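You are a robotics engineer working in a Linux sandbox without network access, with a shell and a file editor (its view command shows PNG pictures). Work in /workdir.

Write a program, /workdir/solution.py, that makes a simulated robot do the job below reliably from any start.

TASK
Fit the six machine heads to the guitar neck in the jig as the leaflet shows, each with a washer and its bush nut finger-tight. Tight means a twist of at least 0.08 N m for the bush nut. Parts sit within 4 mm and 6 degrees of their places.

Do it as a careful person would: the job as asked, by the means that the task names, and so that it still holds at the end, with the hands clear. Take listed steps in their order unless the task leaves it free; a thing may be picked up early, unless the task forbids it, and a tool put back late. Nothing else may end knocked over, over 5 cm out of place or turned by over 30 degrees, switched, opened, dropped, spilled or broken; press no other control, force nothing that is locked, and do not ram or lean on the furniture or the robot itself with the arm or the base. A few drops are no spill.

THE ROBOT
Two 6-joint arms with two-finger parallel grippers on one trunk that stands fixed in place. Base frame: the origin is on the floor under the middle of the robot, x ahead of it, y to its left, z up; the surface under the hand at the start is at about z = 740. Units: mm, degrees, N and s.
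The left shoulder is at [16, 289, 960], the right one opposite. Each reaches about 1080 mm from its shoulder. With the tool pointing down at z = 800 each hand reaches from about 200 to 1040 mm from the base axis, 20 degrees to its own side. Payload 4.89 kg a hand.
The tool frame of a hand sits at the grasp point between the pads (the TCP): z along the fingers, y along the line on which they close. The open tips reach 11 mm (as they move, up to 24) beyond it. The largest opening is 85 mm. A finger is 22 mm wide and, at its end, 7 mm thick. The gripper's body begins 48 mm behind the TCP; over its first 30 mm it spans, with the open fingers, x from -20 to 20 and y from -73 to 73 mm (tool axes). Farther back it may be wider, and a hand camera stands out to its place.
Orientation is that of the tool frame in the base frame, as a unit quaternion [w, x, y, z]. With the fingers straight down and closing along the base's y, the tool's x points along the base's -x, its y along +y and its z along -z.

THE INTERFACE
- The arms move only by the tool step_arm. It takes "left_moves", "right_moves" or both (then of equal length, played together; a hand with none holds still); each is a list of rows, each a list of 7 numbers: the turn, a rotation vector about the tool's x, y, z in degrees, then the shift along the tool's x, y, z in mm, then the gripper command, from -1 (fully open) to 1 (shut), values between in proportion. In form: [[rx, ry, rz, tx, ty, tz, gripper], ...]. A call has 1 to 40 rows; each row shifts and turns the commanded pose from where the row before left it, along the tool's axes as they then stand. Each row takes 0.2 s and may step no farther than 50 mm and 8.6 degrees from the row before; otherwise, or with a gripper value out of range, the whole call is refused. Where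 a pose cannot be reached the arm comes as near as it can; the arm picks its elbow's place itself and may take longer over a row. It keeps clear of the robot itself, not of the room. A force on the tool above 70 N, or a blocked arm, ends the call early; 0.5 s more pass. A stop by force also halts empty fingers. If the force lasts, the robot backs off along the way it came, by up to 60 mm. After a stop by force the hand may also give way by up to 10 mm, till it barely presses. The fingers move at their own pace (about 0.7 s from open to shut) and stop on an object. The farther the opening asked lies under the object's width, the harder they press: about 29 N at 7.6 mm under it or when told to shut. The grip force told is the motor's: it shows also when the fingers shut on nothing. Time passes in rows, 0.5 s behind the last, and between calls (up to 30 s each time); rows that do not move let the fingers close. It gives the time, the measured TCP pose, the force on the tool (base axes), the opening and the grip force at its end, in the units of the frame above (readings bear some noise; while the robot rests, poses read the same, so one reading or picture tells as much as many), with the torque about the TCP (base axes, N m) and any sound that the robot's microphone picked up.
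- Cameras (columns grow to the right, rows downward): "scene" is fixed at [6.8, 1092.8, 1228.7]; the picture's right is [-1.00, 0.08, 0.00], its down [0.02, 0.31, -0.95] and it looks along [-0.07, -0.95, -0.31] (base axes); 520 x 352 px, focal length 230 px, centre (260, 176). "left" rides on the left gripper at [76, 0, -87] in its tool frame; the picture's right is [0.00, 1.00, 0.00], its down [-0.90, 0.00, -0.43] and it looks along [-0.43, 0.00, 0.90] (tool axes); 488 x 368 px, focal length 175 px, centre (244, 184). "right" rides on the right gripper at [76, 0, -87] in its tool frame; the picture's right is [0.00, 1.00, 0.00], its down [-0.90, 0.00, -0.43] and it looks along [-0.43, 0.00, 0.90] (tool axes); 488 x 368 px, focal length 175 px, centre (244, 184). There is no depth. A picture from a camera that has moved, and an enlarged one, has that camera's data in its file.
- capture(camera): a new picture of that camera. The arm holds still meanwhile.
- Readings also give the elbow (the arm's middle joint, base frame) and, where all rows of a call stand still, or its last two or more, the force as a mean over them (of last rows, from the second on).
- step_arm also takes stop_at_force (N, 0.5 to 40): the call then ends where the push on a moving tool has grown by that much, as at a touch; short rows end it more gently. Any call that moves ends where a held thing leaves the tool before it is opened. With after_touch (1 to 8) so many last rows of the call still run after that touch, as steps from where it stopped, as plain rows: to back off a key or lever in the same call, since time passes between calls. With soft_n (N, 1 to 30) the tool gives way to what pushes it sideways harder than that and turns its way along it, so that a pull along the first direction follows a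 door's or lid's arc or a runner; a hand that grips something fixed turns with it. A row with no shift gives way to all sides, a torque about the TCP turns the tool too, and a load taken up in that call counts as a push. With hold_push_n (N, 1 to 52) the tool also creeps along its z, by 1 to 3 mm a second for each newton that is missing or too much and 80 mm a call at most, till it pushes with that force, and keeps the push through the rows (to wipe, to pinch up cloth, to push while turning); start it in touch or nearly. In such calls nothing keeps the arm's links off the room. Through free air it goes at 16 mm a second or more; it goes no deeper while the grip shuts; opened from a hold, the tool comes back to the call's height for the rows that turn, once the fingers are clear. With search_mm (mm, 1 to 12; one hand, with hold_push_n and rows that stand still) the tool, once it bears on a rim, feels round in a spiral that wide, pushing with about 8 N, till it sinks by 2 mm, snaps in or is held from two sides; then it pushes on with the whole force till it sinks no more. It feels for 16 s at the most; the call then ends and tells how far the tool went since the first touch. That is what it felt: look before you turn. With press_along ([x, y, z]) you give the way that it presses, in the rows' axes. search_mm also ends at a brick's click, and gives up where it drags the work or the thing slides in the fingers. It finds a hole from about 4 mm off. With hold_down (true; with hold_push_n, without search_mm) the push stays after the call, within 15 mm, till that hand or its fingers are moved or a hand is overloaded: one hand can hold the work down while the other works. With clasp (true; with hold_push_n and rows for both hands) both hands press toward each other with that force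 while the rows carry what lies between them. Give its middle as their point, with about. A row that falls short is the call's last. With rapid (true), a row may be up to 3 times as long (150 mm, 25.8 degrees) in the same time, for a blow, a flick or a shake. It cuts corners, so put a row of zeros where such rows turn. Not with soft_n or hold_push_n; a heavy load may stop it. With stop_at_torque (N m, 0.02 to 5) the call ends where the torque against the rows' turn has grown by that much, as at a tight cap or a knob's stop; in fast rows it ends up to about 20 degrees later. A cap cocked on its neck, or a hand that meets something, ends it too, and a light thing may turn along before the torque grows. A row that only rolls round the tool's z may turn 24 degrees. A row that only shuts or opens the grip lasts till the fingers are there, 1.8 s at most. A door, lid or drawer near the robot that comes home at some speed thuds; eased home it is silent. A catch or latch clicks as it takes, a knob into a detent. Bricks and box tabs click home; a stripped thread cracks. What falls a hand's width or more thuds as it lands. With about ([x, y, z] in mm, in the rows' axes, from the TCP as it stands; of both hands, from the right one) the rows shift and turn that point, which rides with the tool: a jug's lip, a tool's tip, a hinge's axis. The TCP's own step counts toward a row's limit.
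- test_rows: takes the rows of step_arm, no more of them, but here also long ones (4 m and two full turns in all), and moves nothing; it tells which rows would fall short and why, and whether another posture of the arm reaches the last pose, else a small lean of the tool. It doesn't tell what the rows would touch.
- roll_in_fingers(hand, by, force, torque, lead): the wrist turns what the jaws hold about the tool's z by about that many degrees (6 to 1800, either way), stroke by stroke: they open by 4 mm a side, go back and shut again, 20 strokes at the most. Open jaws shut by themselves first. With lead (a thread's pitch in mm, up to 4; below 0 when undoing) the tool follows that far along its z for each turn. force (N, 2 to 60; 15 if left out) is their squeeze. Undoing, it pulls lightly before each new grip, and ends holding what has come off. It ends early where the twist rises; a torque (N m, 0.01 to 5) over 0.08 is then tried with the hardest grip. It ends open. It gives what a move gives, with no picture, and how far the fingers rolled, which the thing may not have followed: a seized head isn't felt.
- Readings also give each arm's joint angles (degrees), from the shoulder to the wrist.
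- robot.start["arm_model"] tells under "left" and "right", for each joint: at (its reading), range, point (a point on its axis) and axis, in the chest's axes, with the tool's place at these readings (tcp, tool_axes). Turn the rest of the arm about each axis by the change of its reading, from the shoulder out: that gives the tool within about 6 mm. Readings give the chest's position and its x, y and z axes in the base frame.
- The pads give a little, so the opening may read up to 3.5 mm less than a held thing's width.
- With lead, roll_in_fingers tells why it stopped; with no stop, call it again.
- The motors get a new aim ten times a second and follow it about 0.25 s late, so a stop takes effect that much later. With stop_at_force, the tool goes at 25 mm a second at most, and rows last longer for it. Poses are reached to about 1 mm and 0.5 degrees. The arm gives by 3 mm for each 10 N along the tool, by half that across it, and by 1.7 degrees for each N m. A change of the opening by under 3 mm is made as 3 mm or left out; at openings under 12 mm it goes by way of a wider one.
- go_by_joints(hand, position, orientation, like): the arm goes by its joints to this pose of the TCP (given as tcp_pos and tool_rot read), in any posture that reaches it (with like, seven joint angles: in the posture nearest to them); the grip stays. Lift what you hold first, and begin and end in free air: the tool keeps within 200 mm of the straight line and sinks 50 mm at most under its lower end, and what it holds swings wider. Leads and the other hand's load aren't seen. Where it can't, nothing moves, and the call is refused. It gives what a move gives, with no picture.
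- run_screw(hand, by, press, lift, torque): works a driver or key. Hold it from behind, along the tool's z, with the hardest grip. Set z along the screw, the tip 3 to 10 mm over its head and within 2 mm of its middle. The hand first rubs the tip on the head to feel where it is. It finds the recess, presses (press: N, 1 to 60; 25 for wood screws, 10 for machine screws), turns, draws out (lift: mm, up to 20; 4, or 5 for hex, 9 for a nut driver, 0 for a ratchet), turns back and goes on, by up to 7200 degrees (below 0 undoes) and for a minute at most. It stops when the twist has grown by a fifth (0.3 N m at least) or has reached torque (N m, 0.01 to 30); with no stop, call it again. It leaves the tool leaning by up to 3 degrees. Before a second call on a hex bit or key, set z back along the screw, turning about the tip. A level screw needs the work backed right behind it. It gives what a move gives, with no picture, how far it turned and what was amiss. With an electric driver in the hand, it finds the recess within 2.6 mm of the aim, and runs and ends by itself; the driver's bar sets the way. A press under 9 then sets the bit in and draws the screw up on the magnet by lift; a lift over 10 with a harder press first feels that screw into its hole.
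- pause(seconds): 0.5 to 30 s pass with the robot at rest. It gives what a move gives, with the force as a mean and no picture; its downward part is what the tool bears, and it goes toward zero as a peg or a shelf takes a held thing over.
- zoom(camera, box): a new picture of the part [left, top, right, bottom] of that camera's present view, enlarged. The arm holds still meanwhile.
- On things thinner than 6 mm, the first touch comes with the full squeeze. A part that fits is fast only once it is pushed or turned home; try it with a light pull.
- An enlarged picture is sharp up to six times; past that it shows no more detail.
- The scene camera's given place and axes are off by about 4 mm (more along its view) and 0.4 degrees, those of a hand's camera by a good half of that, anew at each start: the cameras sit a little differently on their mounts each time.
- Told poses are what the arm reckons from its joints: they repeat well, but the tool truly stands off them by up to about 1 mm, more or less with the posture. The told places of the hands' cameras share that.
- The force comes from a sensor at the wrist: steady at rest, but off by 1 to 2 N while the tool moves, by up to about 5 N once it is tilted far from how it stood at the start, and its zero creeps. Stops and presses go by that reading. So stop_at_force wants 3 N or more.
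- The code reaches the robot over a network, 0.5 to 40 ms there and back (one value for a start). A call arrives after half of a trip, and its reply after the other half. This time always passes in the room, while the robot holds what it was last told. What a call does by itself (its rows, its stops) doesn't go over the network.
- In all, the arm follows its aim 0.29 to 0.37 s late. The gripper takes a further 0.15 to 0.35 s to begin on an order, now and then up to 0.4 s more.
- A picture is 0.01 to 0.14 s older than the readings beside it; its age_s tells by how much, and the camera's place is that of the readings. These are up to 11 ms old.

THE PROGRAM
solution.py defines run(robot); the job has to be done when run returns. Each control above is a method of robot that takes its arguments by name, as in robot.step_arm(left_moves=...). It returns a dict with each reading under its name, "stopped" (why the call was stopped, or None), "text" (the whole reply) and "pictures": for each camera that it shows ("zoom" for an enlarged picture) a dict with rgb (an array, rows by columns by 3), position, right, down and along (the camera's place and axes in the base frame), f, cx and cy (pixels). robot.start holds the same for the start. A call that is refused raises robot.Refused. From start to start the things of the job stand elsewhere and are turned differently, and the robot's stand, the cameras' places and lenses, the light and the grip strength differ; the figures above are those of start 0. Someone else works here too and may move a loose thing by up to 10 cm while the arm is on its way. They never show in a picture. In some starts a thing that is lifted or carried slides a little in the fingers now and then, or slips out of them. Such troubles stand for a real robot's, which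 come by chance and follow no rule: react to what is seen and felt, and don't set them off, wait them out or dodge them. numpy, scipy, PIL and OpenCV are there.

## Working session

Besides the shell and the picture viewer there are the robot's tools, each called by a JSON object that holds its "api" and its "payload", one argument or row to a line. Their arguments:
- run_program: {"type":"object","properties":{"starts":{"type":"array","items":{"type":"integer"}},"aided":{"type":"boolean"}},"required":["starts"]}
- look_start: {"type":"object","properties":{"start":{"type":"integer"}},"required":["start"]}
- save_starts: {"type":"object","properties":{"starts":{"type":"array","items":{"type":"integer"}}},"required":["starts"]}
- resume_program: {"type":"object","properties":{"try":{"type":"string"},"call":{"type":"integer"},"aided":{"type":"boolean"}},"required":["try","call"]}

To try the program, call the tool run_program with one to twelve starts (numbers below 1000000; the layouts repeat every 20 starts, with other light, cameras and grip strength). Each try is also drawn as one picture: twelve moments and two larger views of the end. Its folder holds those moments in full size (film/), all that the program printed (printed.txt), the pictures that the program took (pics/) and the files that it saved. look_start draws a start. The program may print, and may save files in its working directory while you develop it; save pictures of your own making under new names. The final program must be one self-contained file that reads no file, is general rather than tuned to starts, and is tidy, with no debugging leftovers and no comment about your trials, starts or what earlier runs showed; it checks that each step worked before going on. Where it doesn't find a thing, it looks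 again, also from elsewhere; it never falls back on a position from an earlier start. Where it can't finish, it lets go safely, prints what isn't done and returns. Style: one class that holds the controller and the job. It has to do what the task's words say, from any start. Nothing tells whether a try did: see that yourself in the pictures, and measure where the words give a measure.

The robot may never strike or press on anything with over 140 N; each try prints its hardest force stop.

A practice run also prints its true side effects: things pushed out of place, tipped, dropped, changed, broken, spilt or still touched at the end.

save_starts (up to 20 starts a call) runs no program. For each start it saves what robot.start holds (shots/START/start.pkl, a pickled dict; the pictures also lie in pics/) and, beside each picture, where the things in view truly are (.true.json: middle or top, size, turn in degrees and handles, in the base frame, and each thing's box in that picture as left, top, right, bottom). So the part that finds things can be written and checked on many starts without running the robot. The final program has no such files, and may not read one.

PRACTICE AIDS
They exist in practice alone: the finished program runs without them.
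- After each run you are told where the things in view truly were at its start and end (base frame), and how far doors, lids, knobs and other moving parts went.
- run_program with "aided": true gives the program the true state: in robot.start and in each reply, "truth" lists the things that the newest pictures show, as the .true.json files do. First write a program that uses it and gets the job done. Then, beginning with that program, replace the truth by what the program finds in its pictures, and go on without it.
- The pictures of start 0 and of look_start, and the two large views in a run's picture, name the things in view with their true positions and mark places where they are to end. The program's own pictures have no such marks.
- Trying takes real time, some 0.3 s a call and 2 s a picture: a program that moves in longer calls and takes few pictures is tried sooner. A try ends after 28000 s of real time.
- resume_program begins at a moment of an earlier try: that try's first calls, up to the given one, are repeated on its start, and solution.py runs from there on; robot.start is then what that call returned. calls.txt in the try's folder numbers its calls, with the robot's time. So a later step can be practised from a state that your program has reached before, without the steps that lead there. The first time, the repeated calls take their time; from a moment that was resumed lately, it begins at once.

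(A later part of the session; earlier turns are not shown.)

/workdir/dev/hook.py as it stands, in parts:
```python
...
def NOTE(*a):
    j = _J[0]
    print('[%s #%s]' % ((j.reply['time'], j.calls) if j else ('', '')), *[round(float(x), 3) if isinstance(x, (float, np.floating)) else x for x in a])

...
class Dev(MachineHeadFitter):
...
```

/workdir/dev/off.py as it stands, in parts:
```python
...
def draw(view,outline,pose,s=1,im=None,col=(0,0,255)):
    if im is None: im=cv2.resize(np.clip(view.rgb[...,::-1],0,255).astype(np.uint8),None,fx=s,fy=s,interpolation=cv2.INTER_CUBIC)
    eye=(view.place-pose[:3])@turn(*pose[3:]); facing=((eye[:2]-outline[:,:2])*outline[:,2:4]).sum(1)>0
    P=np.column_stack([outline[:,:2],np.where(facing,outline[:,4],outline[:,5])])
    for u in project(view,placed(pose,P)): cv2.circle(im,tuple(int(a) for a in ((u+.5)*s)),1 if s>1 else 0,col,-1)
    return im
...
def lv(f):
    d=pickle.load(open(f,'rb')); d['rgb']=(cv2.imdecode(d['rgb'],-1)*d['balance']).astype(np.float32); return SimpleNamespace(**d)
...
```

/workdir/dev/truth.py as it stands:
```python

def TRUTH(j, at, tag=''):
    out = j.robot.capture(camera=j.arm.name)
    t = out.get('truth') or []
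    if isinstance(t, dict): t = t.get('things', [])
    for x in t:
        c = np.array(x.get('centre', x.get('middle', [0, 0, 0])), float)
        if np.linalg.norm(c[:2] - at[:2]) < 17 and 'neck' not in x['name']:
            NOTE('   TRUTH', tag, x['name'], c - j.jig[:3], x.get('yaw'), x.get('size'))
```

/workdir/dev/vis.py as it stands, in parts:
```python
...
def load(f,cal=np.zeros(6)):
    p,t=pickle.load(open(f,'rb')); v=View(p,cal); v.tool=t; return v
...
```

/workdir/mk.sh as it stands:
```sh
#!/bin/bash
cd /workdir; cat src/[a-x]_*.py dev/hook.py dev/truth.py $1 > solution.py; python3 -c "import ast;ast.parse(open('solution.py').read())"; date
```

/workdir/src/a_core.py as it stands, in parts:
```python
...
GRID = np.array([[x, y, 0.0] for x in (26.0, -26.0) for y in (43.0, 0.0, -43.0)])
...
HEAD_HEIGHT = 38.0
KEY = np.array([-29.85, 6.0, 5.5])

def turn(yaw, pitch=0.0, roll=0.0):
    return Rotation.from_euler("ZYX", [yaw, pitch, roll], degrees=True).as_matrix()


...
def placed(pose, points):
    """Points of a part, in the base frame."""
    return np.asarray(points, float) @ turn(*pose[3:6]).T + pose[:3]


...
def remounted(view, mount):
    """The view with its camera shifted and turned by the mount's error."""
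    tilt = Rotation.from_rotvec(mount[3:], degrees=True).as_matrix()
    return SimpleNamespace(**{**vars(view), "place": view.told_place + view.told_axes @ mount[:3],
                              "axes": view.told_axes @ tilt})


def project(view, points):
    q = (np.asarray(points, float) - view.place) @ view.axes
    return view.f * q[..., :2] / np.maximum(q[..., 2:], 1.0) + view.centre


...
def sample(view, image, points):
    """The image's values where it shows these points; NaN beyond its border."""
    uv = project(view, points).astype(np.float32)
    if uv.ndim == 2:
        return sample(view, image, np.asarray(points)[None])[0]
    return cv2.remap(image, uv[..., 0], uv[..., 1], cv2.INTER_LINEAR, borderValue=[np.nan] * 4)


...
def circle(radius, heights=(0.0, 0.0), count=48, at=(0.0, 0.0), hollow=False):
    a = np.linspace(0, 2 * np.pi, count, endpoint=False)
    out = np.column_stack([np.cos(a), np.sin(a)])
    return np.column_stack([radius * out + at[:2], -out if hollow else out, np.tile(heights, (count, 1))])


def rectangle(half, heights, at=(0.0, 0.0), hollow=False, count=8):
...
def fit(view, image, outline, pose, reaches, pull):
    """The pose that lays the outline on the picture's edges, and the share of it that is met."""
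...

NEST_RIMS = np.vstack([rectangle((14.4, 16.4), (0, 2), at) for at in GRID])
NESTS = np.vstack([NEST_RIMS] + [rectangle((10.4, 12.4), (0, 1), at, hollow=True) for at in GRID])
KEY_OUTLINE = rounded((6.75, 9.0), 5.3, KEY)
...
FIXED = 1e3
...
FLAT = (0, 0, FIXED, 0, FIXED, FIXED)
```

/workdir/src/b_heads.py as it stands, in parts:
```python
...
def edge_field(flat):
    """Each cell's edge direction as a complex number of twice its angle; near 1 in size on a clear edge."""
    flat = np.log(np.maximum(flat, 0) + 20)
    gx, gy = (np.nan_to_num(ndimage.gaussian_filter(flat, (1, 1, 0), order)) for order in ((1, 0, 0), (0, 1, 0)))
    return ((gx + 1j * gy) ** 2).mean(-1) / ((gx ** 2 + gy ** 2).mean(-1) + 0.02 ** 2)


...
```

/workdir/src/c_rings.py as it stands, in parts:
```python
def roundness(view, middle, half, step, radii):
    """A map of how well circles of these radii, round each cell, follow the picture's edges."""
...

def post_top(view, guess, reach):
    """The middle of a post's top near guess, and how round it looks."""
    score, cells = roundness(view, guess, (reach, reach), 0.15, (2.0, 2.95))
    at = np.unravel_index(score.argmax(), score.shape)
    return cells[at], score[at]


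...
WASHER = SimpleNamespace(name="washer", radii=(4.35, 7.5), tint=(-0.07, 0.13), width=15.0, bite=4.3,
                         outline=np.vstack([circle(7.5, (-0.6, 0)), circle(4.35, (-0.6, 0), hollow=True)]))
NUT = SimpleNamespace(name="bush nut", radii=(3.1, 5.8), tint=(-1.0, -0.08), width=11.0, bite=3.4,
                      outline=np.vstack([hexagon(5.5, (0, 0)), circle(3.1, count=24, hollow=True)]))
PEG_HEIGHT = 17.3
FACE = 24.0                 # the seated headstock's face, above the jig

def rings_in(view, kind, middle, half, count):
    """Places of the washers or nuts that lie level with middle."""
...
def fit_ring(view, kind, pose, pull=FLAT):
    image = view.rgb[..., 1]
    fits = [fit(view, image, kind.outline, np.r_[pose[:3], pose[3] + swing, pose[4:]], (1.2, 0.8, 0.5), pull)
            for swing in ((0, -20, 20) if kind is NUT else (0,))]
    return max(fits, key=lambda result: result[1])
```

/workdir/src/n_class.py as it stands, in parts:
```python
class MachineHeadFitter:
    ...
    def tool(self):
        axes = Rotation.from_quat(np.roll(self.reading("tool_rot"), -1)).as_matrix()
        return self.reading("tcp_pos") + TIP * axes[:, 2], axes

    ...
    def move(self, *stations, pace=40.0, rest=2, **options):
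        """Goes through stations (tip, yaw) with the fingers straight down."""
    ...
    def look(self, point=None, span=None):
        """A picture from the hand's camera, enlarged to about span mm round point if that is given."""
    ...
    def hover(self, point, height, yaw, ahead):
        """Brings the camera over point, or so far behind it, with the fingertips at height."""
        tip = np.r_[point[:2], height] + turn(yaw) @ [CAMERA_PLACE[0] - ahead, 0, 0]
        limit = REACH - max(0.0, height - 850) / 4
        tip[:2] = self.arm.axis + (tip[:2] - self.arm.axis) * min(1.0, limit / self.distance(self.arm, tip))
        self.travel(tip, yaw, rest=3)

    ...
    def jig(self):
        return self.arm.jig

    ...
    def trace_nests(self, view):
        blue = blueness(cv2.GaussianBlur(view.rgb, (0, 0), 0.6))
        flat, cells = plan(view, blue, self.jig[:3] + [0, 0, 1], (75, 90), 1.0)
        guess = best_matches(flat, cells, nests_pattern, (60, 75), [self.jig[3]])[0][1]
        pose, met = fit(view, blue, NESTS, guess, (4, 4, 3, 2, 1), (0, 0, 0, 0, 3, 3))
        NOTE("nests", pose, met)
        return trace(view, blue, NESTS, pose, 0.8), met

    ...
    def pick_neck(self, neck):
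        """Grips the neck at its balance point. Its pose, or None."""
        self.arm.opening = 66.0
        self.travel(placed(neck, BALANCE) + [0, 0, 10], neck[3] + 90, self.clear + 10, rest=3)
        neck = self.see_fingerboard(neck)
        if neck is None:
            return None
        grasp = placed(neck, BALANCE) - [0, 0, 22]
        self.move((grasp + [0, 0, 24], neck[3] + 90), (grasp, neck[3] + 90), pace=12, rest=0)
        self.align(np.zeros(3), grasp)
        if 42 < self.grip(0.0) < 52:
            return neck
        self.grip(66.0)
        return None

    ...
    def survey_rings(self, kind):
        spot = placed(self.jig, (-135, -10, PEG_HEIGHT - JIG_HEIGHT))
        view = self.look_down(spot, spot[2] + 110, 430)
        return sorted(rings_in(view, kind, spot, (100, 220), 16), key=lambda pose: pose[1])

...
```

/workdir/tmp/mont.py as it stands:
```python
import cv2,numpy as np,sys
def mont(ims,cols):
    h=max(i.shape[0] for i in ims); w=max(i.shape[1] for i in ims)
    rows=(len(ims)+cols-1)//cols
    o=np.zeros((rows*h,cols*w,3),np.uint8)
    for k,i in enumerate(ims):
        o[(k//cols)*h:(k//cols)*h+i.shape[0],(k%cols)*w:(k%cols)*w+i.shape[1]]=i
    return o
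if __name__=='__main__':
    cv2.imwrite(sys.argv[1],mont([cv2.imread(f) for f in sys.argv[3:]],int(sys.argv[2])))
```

View /workdir/tmp/s.png

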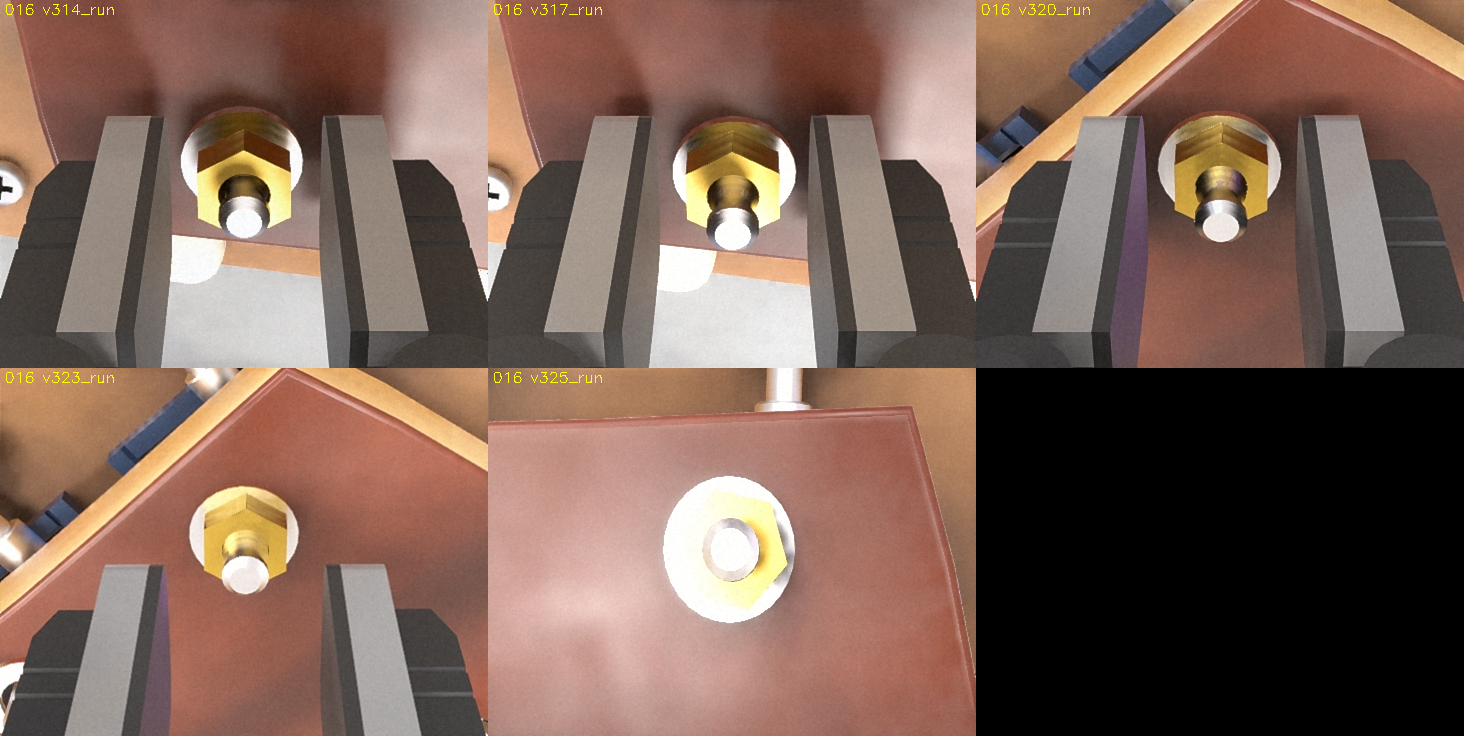

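```bash
cd /workdir && cat > tmp/tri.py <<'E'
exec(open('/workdir/dev/off.py').read())
R='runs/014_start0/'
ims=[]
for idx,names in ((1,['v164_over_post','v169_put_washer','v171_put_washer','v175_put_washer']),(2,['v183_over_post','v189_put_washer','v191_put_washer','v195_put_washer']),(3,['v204_over_post','v210_put_washer','v212_put_washer','v216_put_washer']),(4,['v225_over_post','v230_put_washer','v232_put_washer','v236_put_washer'])):
    for n in names:
        v=lv(R+n+'.pkl'); top=placed(v.jig,GRID[idx]+[0,0,38])
        sc,cells=roundness(v,top,(3,3),0.1,(2.0,))
        at=np.unravel_index(sc.argmax(),sc.shape)
        p,met=fit(v,v.rgb[...,1],circle(2.0),np.r_[cells[at],0,0,0],(0.5,0.3),(0,0,FIXED,FIXED,FIXED,FIXED))
        d=top-v.place
        print(n,cells[at]-top,sc[at].round(2),p[:3]-top,met,'slope',d[:2]/-d[2], 'tip',v.tool[0]-top)
        im=draw(v,circle(2.0),p,1); c=project(v,top).astype(int)
        ims.append(cv2.resize(im[max(0,c[1]-60):c[1]+60,c[0]-60:c[0]+60],(360,360),interpolation=cv2.INTER_CUBIC))
cv2.imwrite('tmp/s.png',mont(ims,4))
print(v.jig)
s=pickle.load(open('runs/014_start0/state_washers.pkl','rb')); print(s['left'],s['right'])
E
python3 tmp/tri.py
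```

```text
v164_over_post [-0.3  0.4  0. ] 0.49 [0.023 0.662 0.   ] 0.4375 slope [ 0.599 -0.009] tip [ 0.3   -0.114 21.2  ]
v169_put_washer [-1.1  0.6  0. ] 0.77 [-1.121  0.635 -0.   ] 0.8333333333333334 slope [ 0.771 -0.013] tip [-0.4    0.086 -5.5  ]
v171_put_washer [-1.   0.5  0. ] 0.73 [-1.04   0.457 -0.   ] 0.7291666666666666 slope [ 0.833 -0.011] tip [ -0.1    -0.214 -13.2  ]
v175_put_washer [0.1 0.6 0. ] 0.88 [0.089 0.621 0.   ] 1.0 slope [-0.018 -0.015] tip [76.105  0.487 13.9  ]
v183_over_post [-0.7  0.5  0. ] 0.49 [-0.318  0.325  0.   ] 0.4375 slope [ 0.598 -0.011] tip [ 0.437  0.086 22.1  ]
v189_put_washer [-0.9  0.5  0. ] 0.86 [-1.032  0.474  0.   ] 0.8541666666666666 slope [ 0.768 -0.013] tip [ 0.137 -0.063 -5.1  ]
v191_put_washer [-0.8  0.1  0. ] 0.71 [-0.783  0.052 -0.   ] 0.8125 slope [ 0.827 -0.011] tip [  1.137  -0.314 -13.3  ]
v195_put_washer [0.4 0.4 0. ] 0.8 [0.357 0.429 0.   ] 0.9791666666666666 slope [-0.01 -0.02] tip [75.293  1.087 14.2  ]
v204_over_post [-0.2  0.4  0. ] 0.53 [-0.232  0.389 -0.   ] 0.5416666666666666 slope [ 0.59  -0.012] tip [ 0.861  0.012 22.   ]
v210_put_washer [-0.5  0.5  0. ] 0.88 [-0.591  0.479  0.   ] 0.8541666666666666 slope [ 0.751 -0.017] tip [ 0.161  0.212 -3.8  ]
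v212_put_washer [-0.7  0.5  0. ] 0.85 [-0.75   0.448  0.   ] 0.8541666666666666 slope [ 0.831 -0.018] tip [  0.061   0.112 -13.2  ]
v216_put_washer [0.5 0.4 0. ] 0.85 [0.458 0.44  0.   ] 1.0 slope [-0.013 -0.018] tip [75.964  0.712 13.9  ]
v225_over_post [-0.4  0.7  0. ] 0.54 [-0.462  0.655 -0.   ] 0.6041666666666666 slope [ 0.595 -0.004] tip [ 0.549 -0.491 22.3  ]
v230_put_washer [-0.6  0.5  0. ] 0.8 [-0.615  0.449  0.   ] 0.75 slope [ 0.774 -0.016] tip [-0.251  0.509 -5.7  ]
v232_put_washer [-0.6  0.6  0. ] 0.87 [-0.681  0.632  0.   ] 0.8541666666666666 slope [ 0.837 -0.018] tip [ -0.151   0.609 -13.1  ]
v236_put_washer [0.4 0.5 0. ] 0.8 [0.352 0.542 0.   ] 1.0 slope [-0.013 -0.008] tip [75.903 -0.24  14.1  ]
[546.949  56.777 752.1     0.081   0.     -0.   ]
namespace(name='left', side=1, axis=array([ 60., 420.]), opening=20.0, f=175.1, size=array([488., 368.]), mount=array([ 1.113, -2.196,  7.266, -0.033, -0.059,  0.143]), balance=array([1.004, 1.004, 0.993], dtype=float32), jig=array([546.949,  56.777, 752.1  ,   0.081,   0.   ,  -0.   ])) namespace(name='right', side=-1, axis=array([  60., -420.]), opening=66.0, f=175.1, size=array([488., 368.]), mount=array([-2.864, -1.753, -0.586, -0.073, -0.1  ,  0.254]), balance=array([0.992, 1.001, 1.007], dtype=float32), jig=array([547.058,  56.63 , 752.3  ,  -0.019,  -0.   ,   0.   ]))
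```

View /workdir/tmp/s.png

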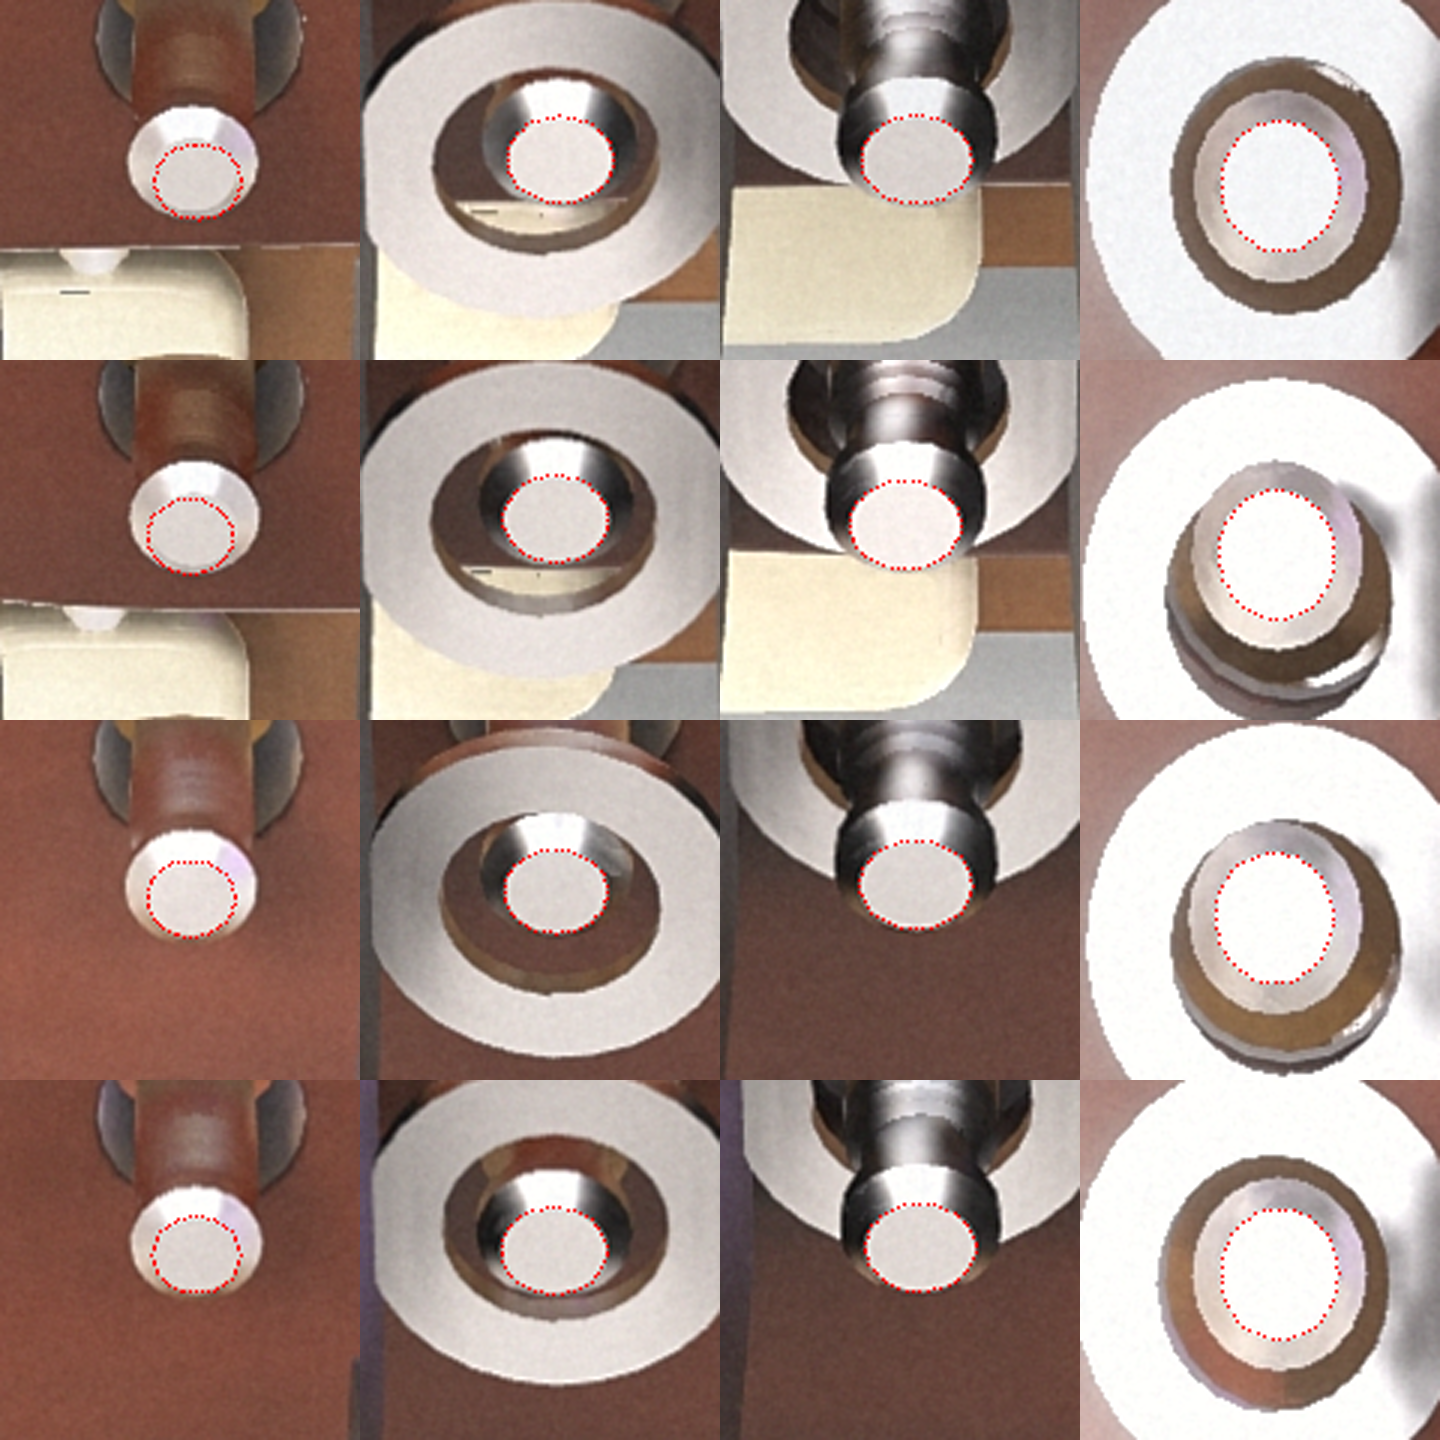

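```bash
cd /workdir && cat src/b_heads.py src/d_neck.py && python3 - <<'E'
exec(open('/workdir/dev/off.py').read())
ims=[]
for n in ('v007','v011','v013'):
    v=lv('runs/012_start0/%s_calibrate.pkl'%n)
    s=pickle.load(open('runs/012_start0/state_cal.pkl','rb'))['left']
    v=remounted(v,s.mount)
    ims.append(draw(v,NESTS,s.jig,3)[150:950,300:1200])
cv2.imwrite('tmp/s.png',mont(ims[1:],2))
E
```

```text
def creaminess(rgb):
    red, green, blue = np.moveaxis(rgb, -1, 0)
    return (red + green - 2 * blue) / (red + green + 2 * blue + 20)


def key_pattern(x, y):
    edge = (np.abs(x / 6.7) ** 3 + np.abs(y / 9.0) ** 3) ** (1 / 3)
    return np.where(edge < 1.5, edge < 1, np.nan)


def edge_field(flat):
    """Each cell's edge direction as a complex number of twice its angle; near 1 in size on a clear edge."""
    flat = np.log(np.maximum(flat, 0) + 20)
    gx, gy = (np.nan_to_num(ndimage.gaussian_filter(flat, (1, 1, 0), order)) for order in ((1, 0, 0), (0, 1, 0)))
    return ((gx + 1j * gy) ** 2).mean(-1) / ((gx ** 2 + gy ** 2).mean(-1) + 0.02 ** 2)


def body_evidence(view, pose):
    """How plainly the picture shows the sides of a head's shaft and body."""
    step = max(0.5, 0.6 * np.linalg.norm(view.place - pose[:3]) / view.f)
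    x, y = np.mgrid[-30:18:step, -20:20:step]
    along = edge_field(sample(view, view.rgb, placed(pose, np.stack([x, y, np.full_like(x, 5.5)], -1)))).real
    shaft = [-along[(np.abs(x + 17.5) < 4.5) & (np.abs(y - side) < 1.5)].mean() for side in (3.3, 8.7)]
    sides = [-along[(np.abs(x) < 7) & (np.abs(y - side) < 2)].mean() for side in (-12, 12)]
    ends = [along[(np.abs(y + 4) < 5) & (np.abs(x - end) < 2)].mean() for end in (-10, 10)]
    return float(np.mean(shaft + shaft + sides + ends))


def heads_in(view, middle, half, count):
    """Poses of the upright machine heads on the level surface round middle."""
    level = np.r_[middle[:2], middle[2] + KEY[2]]
    step = max(0.7, (view.place[2] - level[2]) / view.f)
    rgb, cells = plan(view, cv2.GaussianBlur(view.rgb, (0, 0), 0.8), level, half, step)
    cream = creaminess(rgb)
    bright = rgb[..., 1] / np.nanmedian(rgb[..., 1])
    likeness = np.clip(cream + 0.1 * (bright - 1), 0, 0.1) * np.clip((0.24 - cream) / 0.1, 0, 1)
    found = []
    for score, key in best_matches(likeness, cells, key_pattern, (14, 14), range(0, 180, 15), count):
        if score < 0.5:
            break
        pose, met = fit_key(view, np.r_[key[:3] - turn(key[3]) @ KEY, key[3:]], (2.5, 1.5, 1.0), FLAT)
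        if met < 0.6:
            continue
        ways = [np.r_[placed(pose, KEY) - turn(yaw) @ KEY, yaw, 0, 0]
                for yaw in pose[3] + np.r_[-12:13:4, 168:193:4]]
        evidence = [body_evidence(view, way) for way in ways]
        if max(evidence) > 0.25: NOTE("key", ways[np.argmax(evidence)][:4], score, met, max(evidence))
        if score + max(evidence) > 1.12 and max(evidence) > 0.28:
            found.append(ways[np.argmax(evidence)])
    return found


def fit_key(view, pose, reaches, pull):
    """Fits a head by its key, turning about the key's middle."""
    outline = KEY_OUTLINE - [*KEY[:2], 0, 0, KEY[2], KEY[2]]
    key, met = fit(view, view.rgb[..., 1], outline, np.r_[placed(pose, KEY), pose[3:]], reaches, pull)
    return np.r_[placed(key, -KEY), key[3:]], met


# The neck, from the middle of its holes on the headstock's face; +y is toward its tip.
BOARD = 10.6                # the fingerboard, above that face
FRETS = -89.0 - 628.0 * (1 - 0.5 ** (np.arange(23) / 12))
DOTS = [(0.0, (FRETS[n - 1] + FRETS[n]) / 2) for n in (3, 5, 7, 9, 15, 17, 19, 21)]
BALANCE = np.array([0.0, -247.0, BOARD])
HEEL = np.array([0.0, -490.0, BOARD])
HOLES = np.vstack([circle(5.2, count=24, at=at, hollow=True) for at in GRID])
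FINGERBOARD = np.vstack([circle(3.2, (BOARD, BOARD), 32, at) for at in DOTS]
                        + [rectangle((17.0, 1.1), (BOARD + 0.5, BOARD + 0.5), (0, y))[16:] for y in FRETS[1:]])


def holes_pattern(x, y):
    edge = np.hypot(np.abs(x) - 26, y - 43 * np.clip(np.round(y / 43), -1, 1))
    return np.where(edge < 10, edge > 5.2, np.nan)


def fingerboard_pattern(x, y):
    """The fingerboard round its balance point."""
    y = y + BALANCE[1]
    dots = np.min([np.hypot(x, y - at[1]) for at in DOTS], axis=0) < 3.5
    frets = np.min(np.abs(y[..., None] - FRETS), axis=-1) < 1.5
    return np.where((np.abs(x) < 17) & (np.abs(y - BALANCE[1]) < 140), 2 * dots + frets, np.nan)


def redness(rgb):
    return rgb[..., 0] - rgb[..., 1]


def fit_fingerboard(view, pose, stretch, reaches):
    """Fits the neck by the frets and dots between two stations along it."""
    outline = FINGERBOARD[(FINGERBOARD[:, 1] > stretch[0]) & (FINGERBOARD[:, 1] < stretch[1])]
    middle = np.array([0.0, np.mean(stretch), BOARD])
    local, met = fit(view, view.rgb[..., 1], outline - [0, middle[1], 0, 0, BOARD, BOARD],
                     np.r_[placed(pose, middle), pose[3:]], reaches, (0, 0, 0.02, 0, FIXED, 0.05))
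    return np.r_[placed(local, -middle), local[3:]], met
```

View /workdir/tmp/s.png

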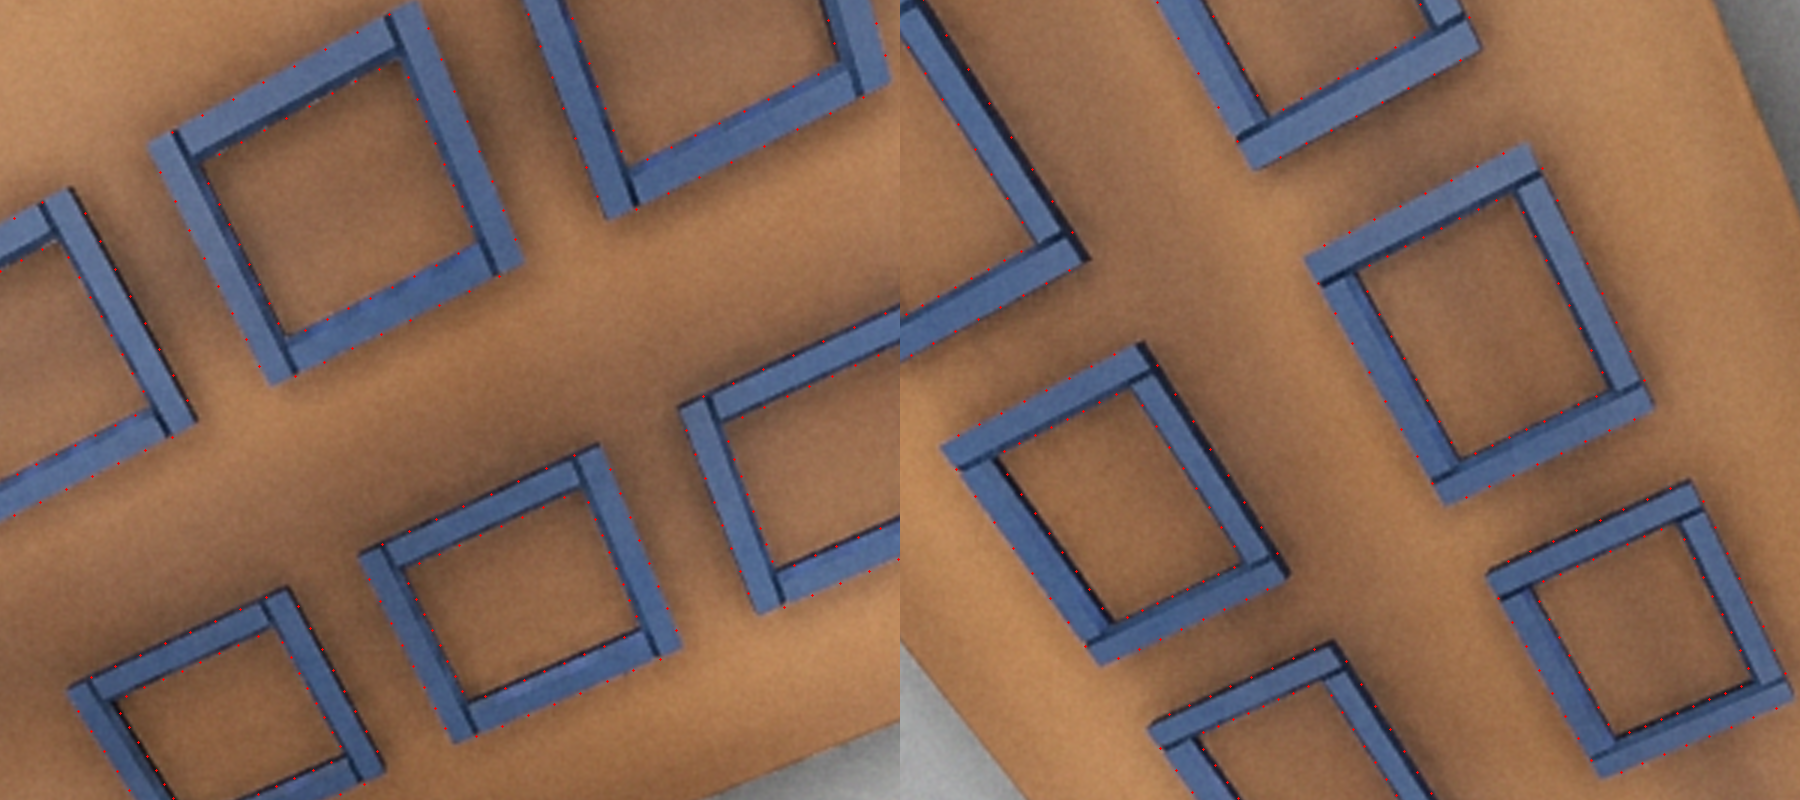

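```bash
cd /workdir && grep STATE runs/012_start15/printed.txt; cat > dev/m7.py <<'E'
def run(robot):
    j = Dev(robot, '/workdir/runs/012_start%d/state_neck.pkl' % START)
    W = j.survey_rings(WASHER); N = j.survey_rings(NUT)
    post = np.r_[placed(j.jig, GRID[4] + [0, 0, 38]), 0, 0, 0]
    for name, outline, pose, h in (('washer', WASHER.outline, W[2], 14), ('nut', NUT.outline, N[2], 14), ('post', circle(2.0), post, 8)):
        shots = []
        for yaw, ahead in ((0, 0), (0, 75), (-140, 75), (-140, 0), (90, 75)):
            j.hover(pose, max(pose[2] + h, j.clear if ahead == 0 else 0), yaw, ahead)
            view = j.look(pose, 50)
            if name == 'post':
                sc, cells = roundness(view, pose[:3], (3, 3), 0.1, (2.0,))
                p = np.r_[cells[np.unravel_index(sc.argmax(), sc.shape)], 0, 0, 0]
                p, met = fit(view, view.rgb[..., 1], outline, p, (0.5, 0.3), FLAT)
            else:
                kind = WASHER if name == 'washer' else NUT
                p, met = fit_ring(view, kind, rings_in(view, kind, pose[:3], (5, 5), 1)[0])
            d = pose[:3] - view.place
            shots.append((p[:2], d[:2] / -d[2]))
            NOTE(name, yaw, ahead, p[:3] - pose[:3], met, d[:2] / -d[2])
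        A = np.vstack([np.column_stack([np.eye(2), s]) for _, s in shots]); b = np.concatenate([p - pose[:2] for p, _ in shots])
        x = np.linalg.lstsq(A, b, rcond=None)[0]
        NOTE('RESULT', name, x, 'resid', (A @ x - b))
E
(echo START=0; cat dev/m7.py) > dev/m7a.py; ./mk.sh dev/m7a.py
```

```text
[58.4 #31] STATE cal
[193.9 #109] STATE heads
[228.7 #130] STATE neck
[252.2 #148] STATE w0
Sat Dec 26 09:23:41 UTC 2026
```

{"api": "resume_program", "payload": {
  "try": "012_start0",
  "call": 134
}}

```text
start 0: the program ran to its end; ended at 292 s after 34 calls; force stops 0; side effects: none; picture: runs/017_start0/film.png
truly, at the start (base frame, mm): guitar neck middle [692.0, -105.0, 779.0], turned -92.0 degrees; machine head middle [386.0, -199.0, 759.0], turned 177.0 degrees; washer middle [392.0, 129.0, 757.0], turned -90.0 degrees; machine head middle [440.0, -165.0, 759.0], turned 153.0 degrees; washer middle [392.0, 87.0, 757.0], turned -90.0 degrees; machine head middle [397.0, -285.0, 759.0], turned -164.0 degrees; washer middle [392.0, 45.0, 757.0], turned -90.0 degrees; machine head middle [409.0, -471.0, 759.0], turned -40.0 degrees; washer middle [392.0, 3.0, 757.0], turned -90.0 degrees; machine head middle [415.0, -347.0, 759.0], turned 95.0 degrees; washer middle [392.0, -39.0, 757.0], turned -90.0 degrees; machine head middle [434.0, -399.0, 759.0], turned 82.0 degrees; washer middle [392.0, -81.0, 757.0], turned -90.0 degrees; bush nut middle [426.0, 129.0, 753.0], turned -90.0 degrees; bush nut middle [426.0, 87.0, 753.0], turned -90.0 degrees; bush nut middle [426.0, 45.0, 753.0], turned -90.0 degrees
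truly, at the end (base frame, mm): guitar neck middle [547.0, -181.0, 777.0], turned -90.0 degrees; machine head middle [508.0, 101.0, 771.0], turned 90.0 degrees; washer middle [392.0, 129.0, 757.0], turned -90.0 degrees; machine head middle [508.0, 58.0, 771.0], turned 90.0 degrees; washer middle [392.0, 87.0, 757.0], turned -90.0 degrees; machine head middle [586.0, 98.0, 771.0], turned -90.0 degrees; machine head middle [586.0, 12.0, 771.0], turned -90.0 degrees; machine head middle [507.0, 15.0, 771.0], turned 90.0 degrees; machine head middle [586.0, 55.0, 771.0], turned -90.0 degrees; washer middle [392.0, -81.0, 757.0], turned -90.0 degrees; bush nut middle [426.0, 129.0, 753.0], turned -90.0 degrees; bush nut middle [426.0, 87.0, 753.0], turned -90.0 degrees; bush nut middle [426.0, -81.0, 753.0], turned -90.0 degrees; peg board middle [409.0, 24.0, 749.0], turned -90.0 degrees; neck stand middle [692.0, -114.0, 753.0], turned -92.0 degrees; white parts box lid flap middle [552.0, 315.0, 741.0], turned to 0.0 degrees (shut 90.0, open 0.0)
truly, parts that move: white parts box right back ear turns from 90 (shut) to 0 (open) degrees: 0 at the start, 0 to 0 on the way, 0 at the end; white parts box right side turns from 90 (shut) to 0 (open) degrees: -0 at the start, -0 to -0 on the way, -0 at the end; white parts box right lid wing turns from 90 (shut) to 0 (open) degrees: 0 at the start, 0 to 0 on the way, 0 at the end; white parts box lid flap turns from 90 (shut) to 0 (open) degrees: 0 at the start, 0 to 0 on the way, 0 at the end
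bush nut [425.94  44.92 757.4 ] 0.959 -0.288
[230.4 #138] bush nut [425.94   2.71 757.4 ] 0.942 -0.227
[230.4 #138] bush nut [425.94 -80.55 757.4 ] 0.927 -0.336
[230.4 #138] bush nut [425.94 128.17 757.4 ] 0.925 -0.249
[230.4 #138] bush nut [425.94  87.13 757.4 ] 0.921 -0.356
[230.4 #138] bush nut [425.94 -39.51 757.4 ] 0.916 -0.286
[230.4 #138] bush nut [391.93  85.96 757.4 ] 0.902 0.023
[230.4 #138] bush nut [391.93  44.92 757.4 ] 0.901 0.019
[230.4 #138] bush nut [391.93 128.17 757.4 ] 0.896 0.002
[230.4 #138] bush nut [393.11   2.71 757.4 ] 0.851 0.006
[230.4 #138] bush nut [393.11 -80.55 757.4 ] 0.848 0.018
[230.4 #138] bush nut [391.93 -38.33 757.4 ] 0.845 0.003
[232.4 #140] washer [392.23   2.95 757.4 ] 0.982 -0.002
[232.4 #140] washer 0 0 [-0.42 -0.4  -0.  ] 1.0 [-0.01 -0.  ]
[234.5 #142] washer [391.63   2.95 757.4 ] 0.974 -0.034
[234.5 #142] washer 0 75 [-0.86 -0.26 -0.  ] 1.0 [ 0.63 -0.01]
[240.0 #144] washer [392.83   3.55 757.4 ] 0.983 -0.005
[240.0 #144] washer -140 75 [ 0.17  0.24 -0.  ] 1.0 [-0.5  -0.41]
[242.0 #146] washer [392.23   2.95 757.4 ] 0.986 -0.004
[242.0 #146] washer -140 0 [-0.33 -0.34 -0.  ] 1.0 [0.   0.01]
[249.5 #148] washer [392.23   2.35 757.4 ] 0.966 0.009
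[249.5 #148] washer 90 75 [-0.36 -0.9  -0.  ] 0.875 [0.01 0.63]
[249.5 #148] RESULT washer [-0.33 -0.29 -0.98] resid [ 0.1   0.11 -0.1  -0.02 -0.02 -0.13 -0.    0.04  0.02 -0.  ]
[253.6 #150] bush nut [426.14   2.91 757.4 ] 0.911 -0.4
[253.6 #150] nut 0 0 [0.18 0.08 0.  ] 1.0 [-0.01 -0.01]
[255.7 #152] bush nut [425.54   3.21 757.4 ] 0.902 -0.481
[255.7 #152] nut 0 75 [-0.41  0.42  0.  ] 1.0 [ 0.63 -0.02]
[261.2 #154] bush nut [426.74   3.21 757.4 ] 0.901 -0.261
[261.2 #154] nut -140 75 [0.67 0.62 0.  ] 1.0 [-0.49 -0.4 ]
[263.3 #156] bush nut [426.14   3.21 757.4 ] 0.909 -0.173
[263.3 #156] nut -140 0 [0.12 0.47 0.  ] 1.0 [0. 0.]
[270.8 #158] bush nut [426.14   2.61 757.4 ] 0.888 -0.451
[270.8 #158] nut 90 75 [ 0.33 -0.19  0.  ] 1.0 [0.01 0.63]
[270.8 #158] RESULT nut [ 0.2   0.32 -0.88] resid [ 0.03  0.24  0.05 -0.09 -0.03  0.04  0.09 -0.15 -0.14 -0.05]
[274.9 #160] post 0 0 [ 0.26 -0.49  0.  ] 1.0 [-0.01 -0.01]
[276.9 #162] post 0 75 [-0.58 -0.31 -0.  ] 0.583 [ 0.67 -0.01]
[282.4 #164] post -140 75 [ 0.87 -0.18 -0.  ] 1.0 [-0.53 -0.43]
[284.5 #166] post -140 0 [ 0.14 -0.39  0.  ] 1.0 [0.01 0.01]
[291.9 #168] post 90 75 [ 0.03 -1.05 -0.  ] 0.854 [0.02 0.67]
[291.9 #168] RESULT post [ 0.18 -0.44 -1.03] resid [-0.08  0.06  0.07 -0.12 -0.15  0.19  0.03 -0.06  0.13 -0.07]
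```

```bash
cd /workdir && python3 - <<'E'
import re
def sub(f,a,b):
    s=open(f).read(); assert a in s,(f,a); open(f,'w').write(s.replace(a,b))
sub('src/a_core.py','KEY = np.array([-29.85, 6.0, 5.5])','KEY = np.array([-29.85, 6.0, 6.5])')
sub('src/a_core.py','''NEST_RIMS = np.vstack([rectangle((14.4, 16.4), (0, 2), at) for at in GRID])
NESTS = np.vstack([NEST_RIMS] + [rectangle((10.4, 12.4), (0, 1), at, hollow=True) for at in GRID])''',
'''NESTS = np.vstack([rectangle((14.4, 16.4), (1, 3), at) for at in GRID]
                  + [rectangle((10.4, 12.4), (1, 2), at, hollow=True) for at in GRID])''')
sub('src/b_heads.py','np.full_like(x, 5.5)','np.full_like(x, KEY[2])')
sub('src/d_neck.py','BOARD = 10.6 ','BOARD = 10.8 ')
sub('src/c_rings.py','FACE = 24.0 ','FACE = 24.8 ')
sub('src/n_class.py','- [0, 0, 22]\n        self.move((grasp + [0, 0, 24]','- [0, 0, 23]\n        self.move((grasp + [0, 0, 25]')
sub('src/n_class.py','self.jig[:3] + [0, 0, 1], (75, 90)','self.jig[:3] + [0, 0, 2], (75, 90)')
sub('src/c_rings.py','''    score, cells = roundness(view, guess, (reach, reach), 0.15, (2.0, 2.95))
    at = np.unravel_index(score.argmax(), score.shape)
    return cells[at], score[at]
''','''    return best_place(view, POST, guess, (reach, reach, 0), 0.2)
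''')
sub('src/c_rings.py','''def post_top(''','''def best_place(view, outline, guess, half, step, angles=(0.0, 0.0, 0.0)):
    """The place near guess at which an outline best follows the picture's edges, and how well."""
    field = edge_field(view.rgb, max(1.0, 0.6 * step * view.f / np.linalg.norm(guess[:3] - view.place)))
    field = np.dstack([field.real, field.imag]).astype(np.float32)
    points = outline[:, [0, 1, 5]] @ turn(*angles).T
    along = np.column_stack([-outline[:, 3], outline[:, 2], np.zeros(len(outline))]) @ turn(*angles).T
    run = project(view, guess[:3] + points + 0.1 * along) - project(view, guess[:3] + points)
    angle = 2 * np.arctan2(run[:, 0], run[:, 1])
    wanted = np.column_stack([np.cos(angle), -np.sin(angle)]) * -1
    for half, step in ((half, step), (np.minimum(half, step), step / 4)):
        steps = [np.arange(-int(h / step + 0.01), int(h / step + 0.01) + 1) * step for h in half]
        places = guess[:3] + np.stack(np.meshgrid(*steps), -1).reshape(-1, 3)
        score = (np.nan_to_num(sample(view, field, places[:, None] + points)) * wanted).sum(-1).mean(-1)
        guess = places[score.argmax()]
    return guess, score.max()


POST = np.vstack([circle(2.0, count=32), circle(3.0, (-1.0, -1.0), 32)])


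def post_top(''')
sub('src/b_heads.py','def edge_field(flat):','def edge_field(flat, blur=1.0):')
sub('src/b_heads.py','ndimage.gaussian_filter(flat, (1, 1, 0), order))','blur * ndimage.gaussian_filter(flat, (blur, blur, 0), order))')
E
cat > tmp/t1.py <<'E'
exec(open('/workdir/dev/off.py').read())
import time
R='runs/014_start0/'
for idx,names in ((1,['v164_over_post','v169_put_washer','v171_put_washer','v175_put_washer']),(2,['v183_over_post','v189_put_washer','v191_put_washer','v195_put_washer']),(3,['v204_over_post','v210_put_washer','v212_put_washer','v216_put_washer']),(4,['v225_over_post','v230_put_washer','v232_put_washer','v236_put_washer'])):
    for n in names:
        v=lv(R+n+'.pkl'); v.place=v.place+[0,0,1]; top=placed(v.jig,GRID[idx]+[0,0,38])
        t=time.time(); p,s=post_top(v,top,3)
        print(n,p-top,round(s,2),round(time.time()-t,2))
    w,s=best_place(v,WASHER.outline,top-[0,0,12],(2,2,0),0.3); print('  washer',w-top,s, fit_ring(v,WASHER,np.r_[w,0,0,0])[0][:3]-top)
E
python3 tmp/t1.py
```

```text
v164_over_post [3.  0.4 0. ] 0.25 0.05
v169_put_washer [-0.35 -2.1   0.  ] 0.21 0.07
v171_put_washer [-2.1  0.5  0. ] 0.28 0.06
v175_put_washer [0.05 1.5  0.  ] 0.25 0.06
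  washer [ -0.075   1.875 -12.   ] 0.19773658271147607 [ -0.082   0.734 -12.   ]
v183_over_post [2.95 0.5  0.  ] 0.24 0.04
v189_put_washer [-0.1 -0.7  0. ] 0.22 0.05
v191_put_washer [-1.6  0.1  0. ] 0.27 0.05
v195_put_washer [1.15 0.4  0.  ] 0.24 0.05
  washer [  1.575  -0.825 -12.   ] 0.16824030118444963 [  1.866   0.263 -12.   ]
v204_over_post [-0.8  0.4  0. ] 0.2 0.04
v210_put_washer [-0.1   1.65  0.  ] 0.21 0.04
v212_put_washer [-1.55  0.5   0.  ] 0.3 0.05
v216_put_washer [ 0.45 -0.2   0.  ] 0.18 0.05
  washer [  1.275  -1.05  -12.   ] 0.15922259191891913 [  1.393   0.68  -12.   ]
v225_over_post [-1.15  0.65  0.  ] 0.22 0.04
v230_put_washer [-1.45  0.4   0.  ] 0.31 0.05
v232_put_washer [-1.55  0.7   0.  ] 0.28 0.05
v236_put_washer [1.2  0.55 0.  ] 0.23 0.05
  washer [  0.6    -0.675 -12.   ] 0.16732843503455772 [  0.604   0.249 -12.   ]
```

```bash
cd /workdir && sed -i 's/wanted = np.column_stack(\[np.cos(angle), -np.sin(angle)\]) \* -1/wanted = -np.column_stack([np.cos(angle), np.sin(angle)])/' src/c_rings.py && python3 tmp/t1.py && cat > tmp/t2.py <<'E'
exec(open('/workdir/dev/off.py').read())
R='runs/014_start0/'
ims=[]
for n,x,z in (('v143_over_post',.06,-4.7),('v164_over_post',-.23,-4.6),('v169_put_washer',-.23,-4.6),('v183_over_post',.08,-4),('v189_put_washer',.08,-4),('v204_over_post',-.18,-3.1),('v210_put_washer',-.18,-3.1),('v225_over_post',0,-4.1),('v230_put_washer',0,-4.1),('v244_over_post',-.43,-4.6),('v249_put_washer',-.43,-4.6)):
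    v=lv(R+n+'.pkl'); v.place=v.place+[0,0,1]; tip,ax=v.tool; g=tip+ax@[x-0.65,0,z]
    p,s=best_place(v,WASHER.outline,g,(3,1,0),0.3)
    p2,s2=best_place(v,WASHER.outline,g,(3,1,3),0.3)
    best=max((best_place(v,WASHER.outline,g,(3,0,2.4),0.3,(0,a,b))[::-1]+(a,b) for a in range(-20,21,5) for b in range(-20,21,5)),key=lambda r:r[0])
    print(n,p-g,round(s,2),p2-g,round(s2,2),best[1]-g,round(best[0],2),best[2:])
    im=draw(v,WASHER.outline*[1,1,1,1,0,0],np.r_[best[1],0,best[2:]],1); c=project(v,g).astype(int)
    ims.append(cv2.resize(im[max(0,c[1]-90):c[1]+90,c[0]-90:c[0]+90],(360,360),interpolation=cv2.INTER_CUBIC))
cv2.imwrite('tmp/s.png',mont(ims,4))
E
python3 tmp/t2.py
```

```text
v164_over_post [0.3  0.45 0.  ] 0.77 0.07
v169_put_washer [-0.35  0.65  0.  ] 0.75 0.08
v171_put_washer [-0.2   0.45  0.  ] 0.69 0.08
v175_put_washer [0.1 0.6 0. ] 0.95 0.06
  washer [ -0.15   0.75 -12.  ] 0.9780259629616409 [ -0.092   0.73  -12.   ]
v183_over_post [-0.1  0.5  0. ] 0.78 0.05
v189_put_washer [-0.25  0.45  0.  ] 0.81 0.06
v191_put_washer [0.05 0.1  0.  ] 0.71 0.06
v195_put_washer [0.4 0.4 0. ] 0.88 0.06
  washer [  1.725   0.375 -12.   ] 0.8952189277727696 [  1.864   0.268 -12.   ]
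v204_over_post [0.4  0.35 0.  ] 0.77 0.04
v210_put_washer [0.15 0.45 0.  ] 0.74 0.04
v212_put_washer [0.1 0.4 0. ] 0.78 0.06
v216_put_washer [0.4  0.45 0.  ] 0.88 0.06
  washer [  1.35    0.675 -12.   ] 0.9663777366038825 [  1.387   0.68  -12.   ]
v225_over_post [0.15 0.65 0.  ] 0.77 0.04
v230_put_washer [0.1  0.45 0.  ] 0.8 0.06
v232_put_washer [0.2 0.6 0. ] 0.81 0.06
v236_put_washer [0.35 0.55 0.  ] 0.91 0.06
  washer [  0.6     0.225 -12.   ] 0.9751467245340265 [  0.6     0.248 -12.   ]
v143_over_post [ 0.    -0.075  0.   ] 0.62 [ 0.225 -0.075 -0.3  ] 0.63 [ 1.725  0.    -2.4  ] 0.65 (-5, -5)
v164_over_post [0. 0. 0.] 0.63 [-0.15   0.075  0.15 ] 0.64 [-0.225  0.     0.225] 0.69 (0, -5)
v169_put_washer [-0.075 -0.075  0.   ] 0.8 [-0.075 -0.075  0.   ] 0.8 [ 0.75  0.   -1.05] 0.85 (0, -5)
v183_over_post [0. 0. 0.] 0.64 [-0.15   0.     0.225] 0.64 [ 2.025  0.    -2.7  ] 0.67 (-5, 0)
v189_put_washer [ 0.    -0.075  0.   ] 0.85 [ 1.125  0.    -1.2  ] 0.85 [ 2.025  0.    -2.7  ] 0.89 (-5, 0)
v204_over_post [0.45 0.   0.  ] 0.86 [ 0.825  0.    -0.525] 0.87 [ 0.75   0.    -0.375] 0.89 (0, 5)
v210_put_washer [0.3 0.  0. ] 0.9 [ 0.975  0.    -0.9  ] 0.91 [ 0.975  0.    -0.9  ] 0.91 (0, 5)
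v225_over_post [0.075 0.    0.   ] 0.88 [ 0.75   0.    -0.975] 0.89 [ 2.1  0.  -2.7] 0.9 (-5, 0)
v230_put_washer [-0.075 -0.075  0.   ] 0.93 [ 1.35   0.    -1.875] 0.95 [ 2.1  0.  -2.7] 0.95 (-5, 0)
v244_over_post [0.45 0.3  0.  ] 0.62 [ 2.775 -0.225 -2.475] 0.67 [ 2.025  0.    -1.8  ] 0.85 (-5, -10)
v249_put_washer [0.45 0.15 0.  ] 0.65 [-1.425  0.075  2.4  ] 0.68 [ 2.175  0.    -2.1  ] 0.87 (-5, -10)
```

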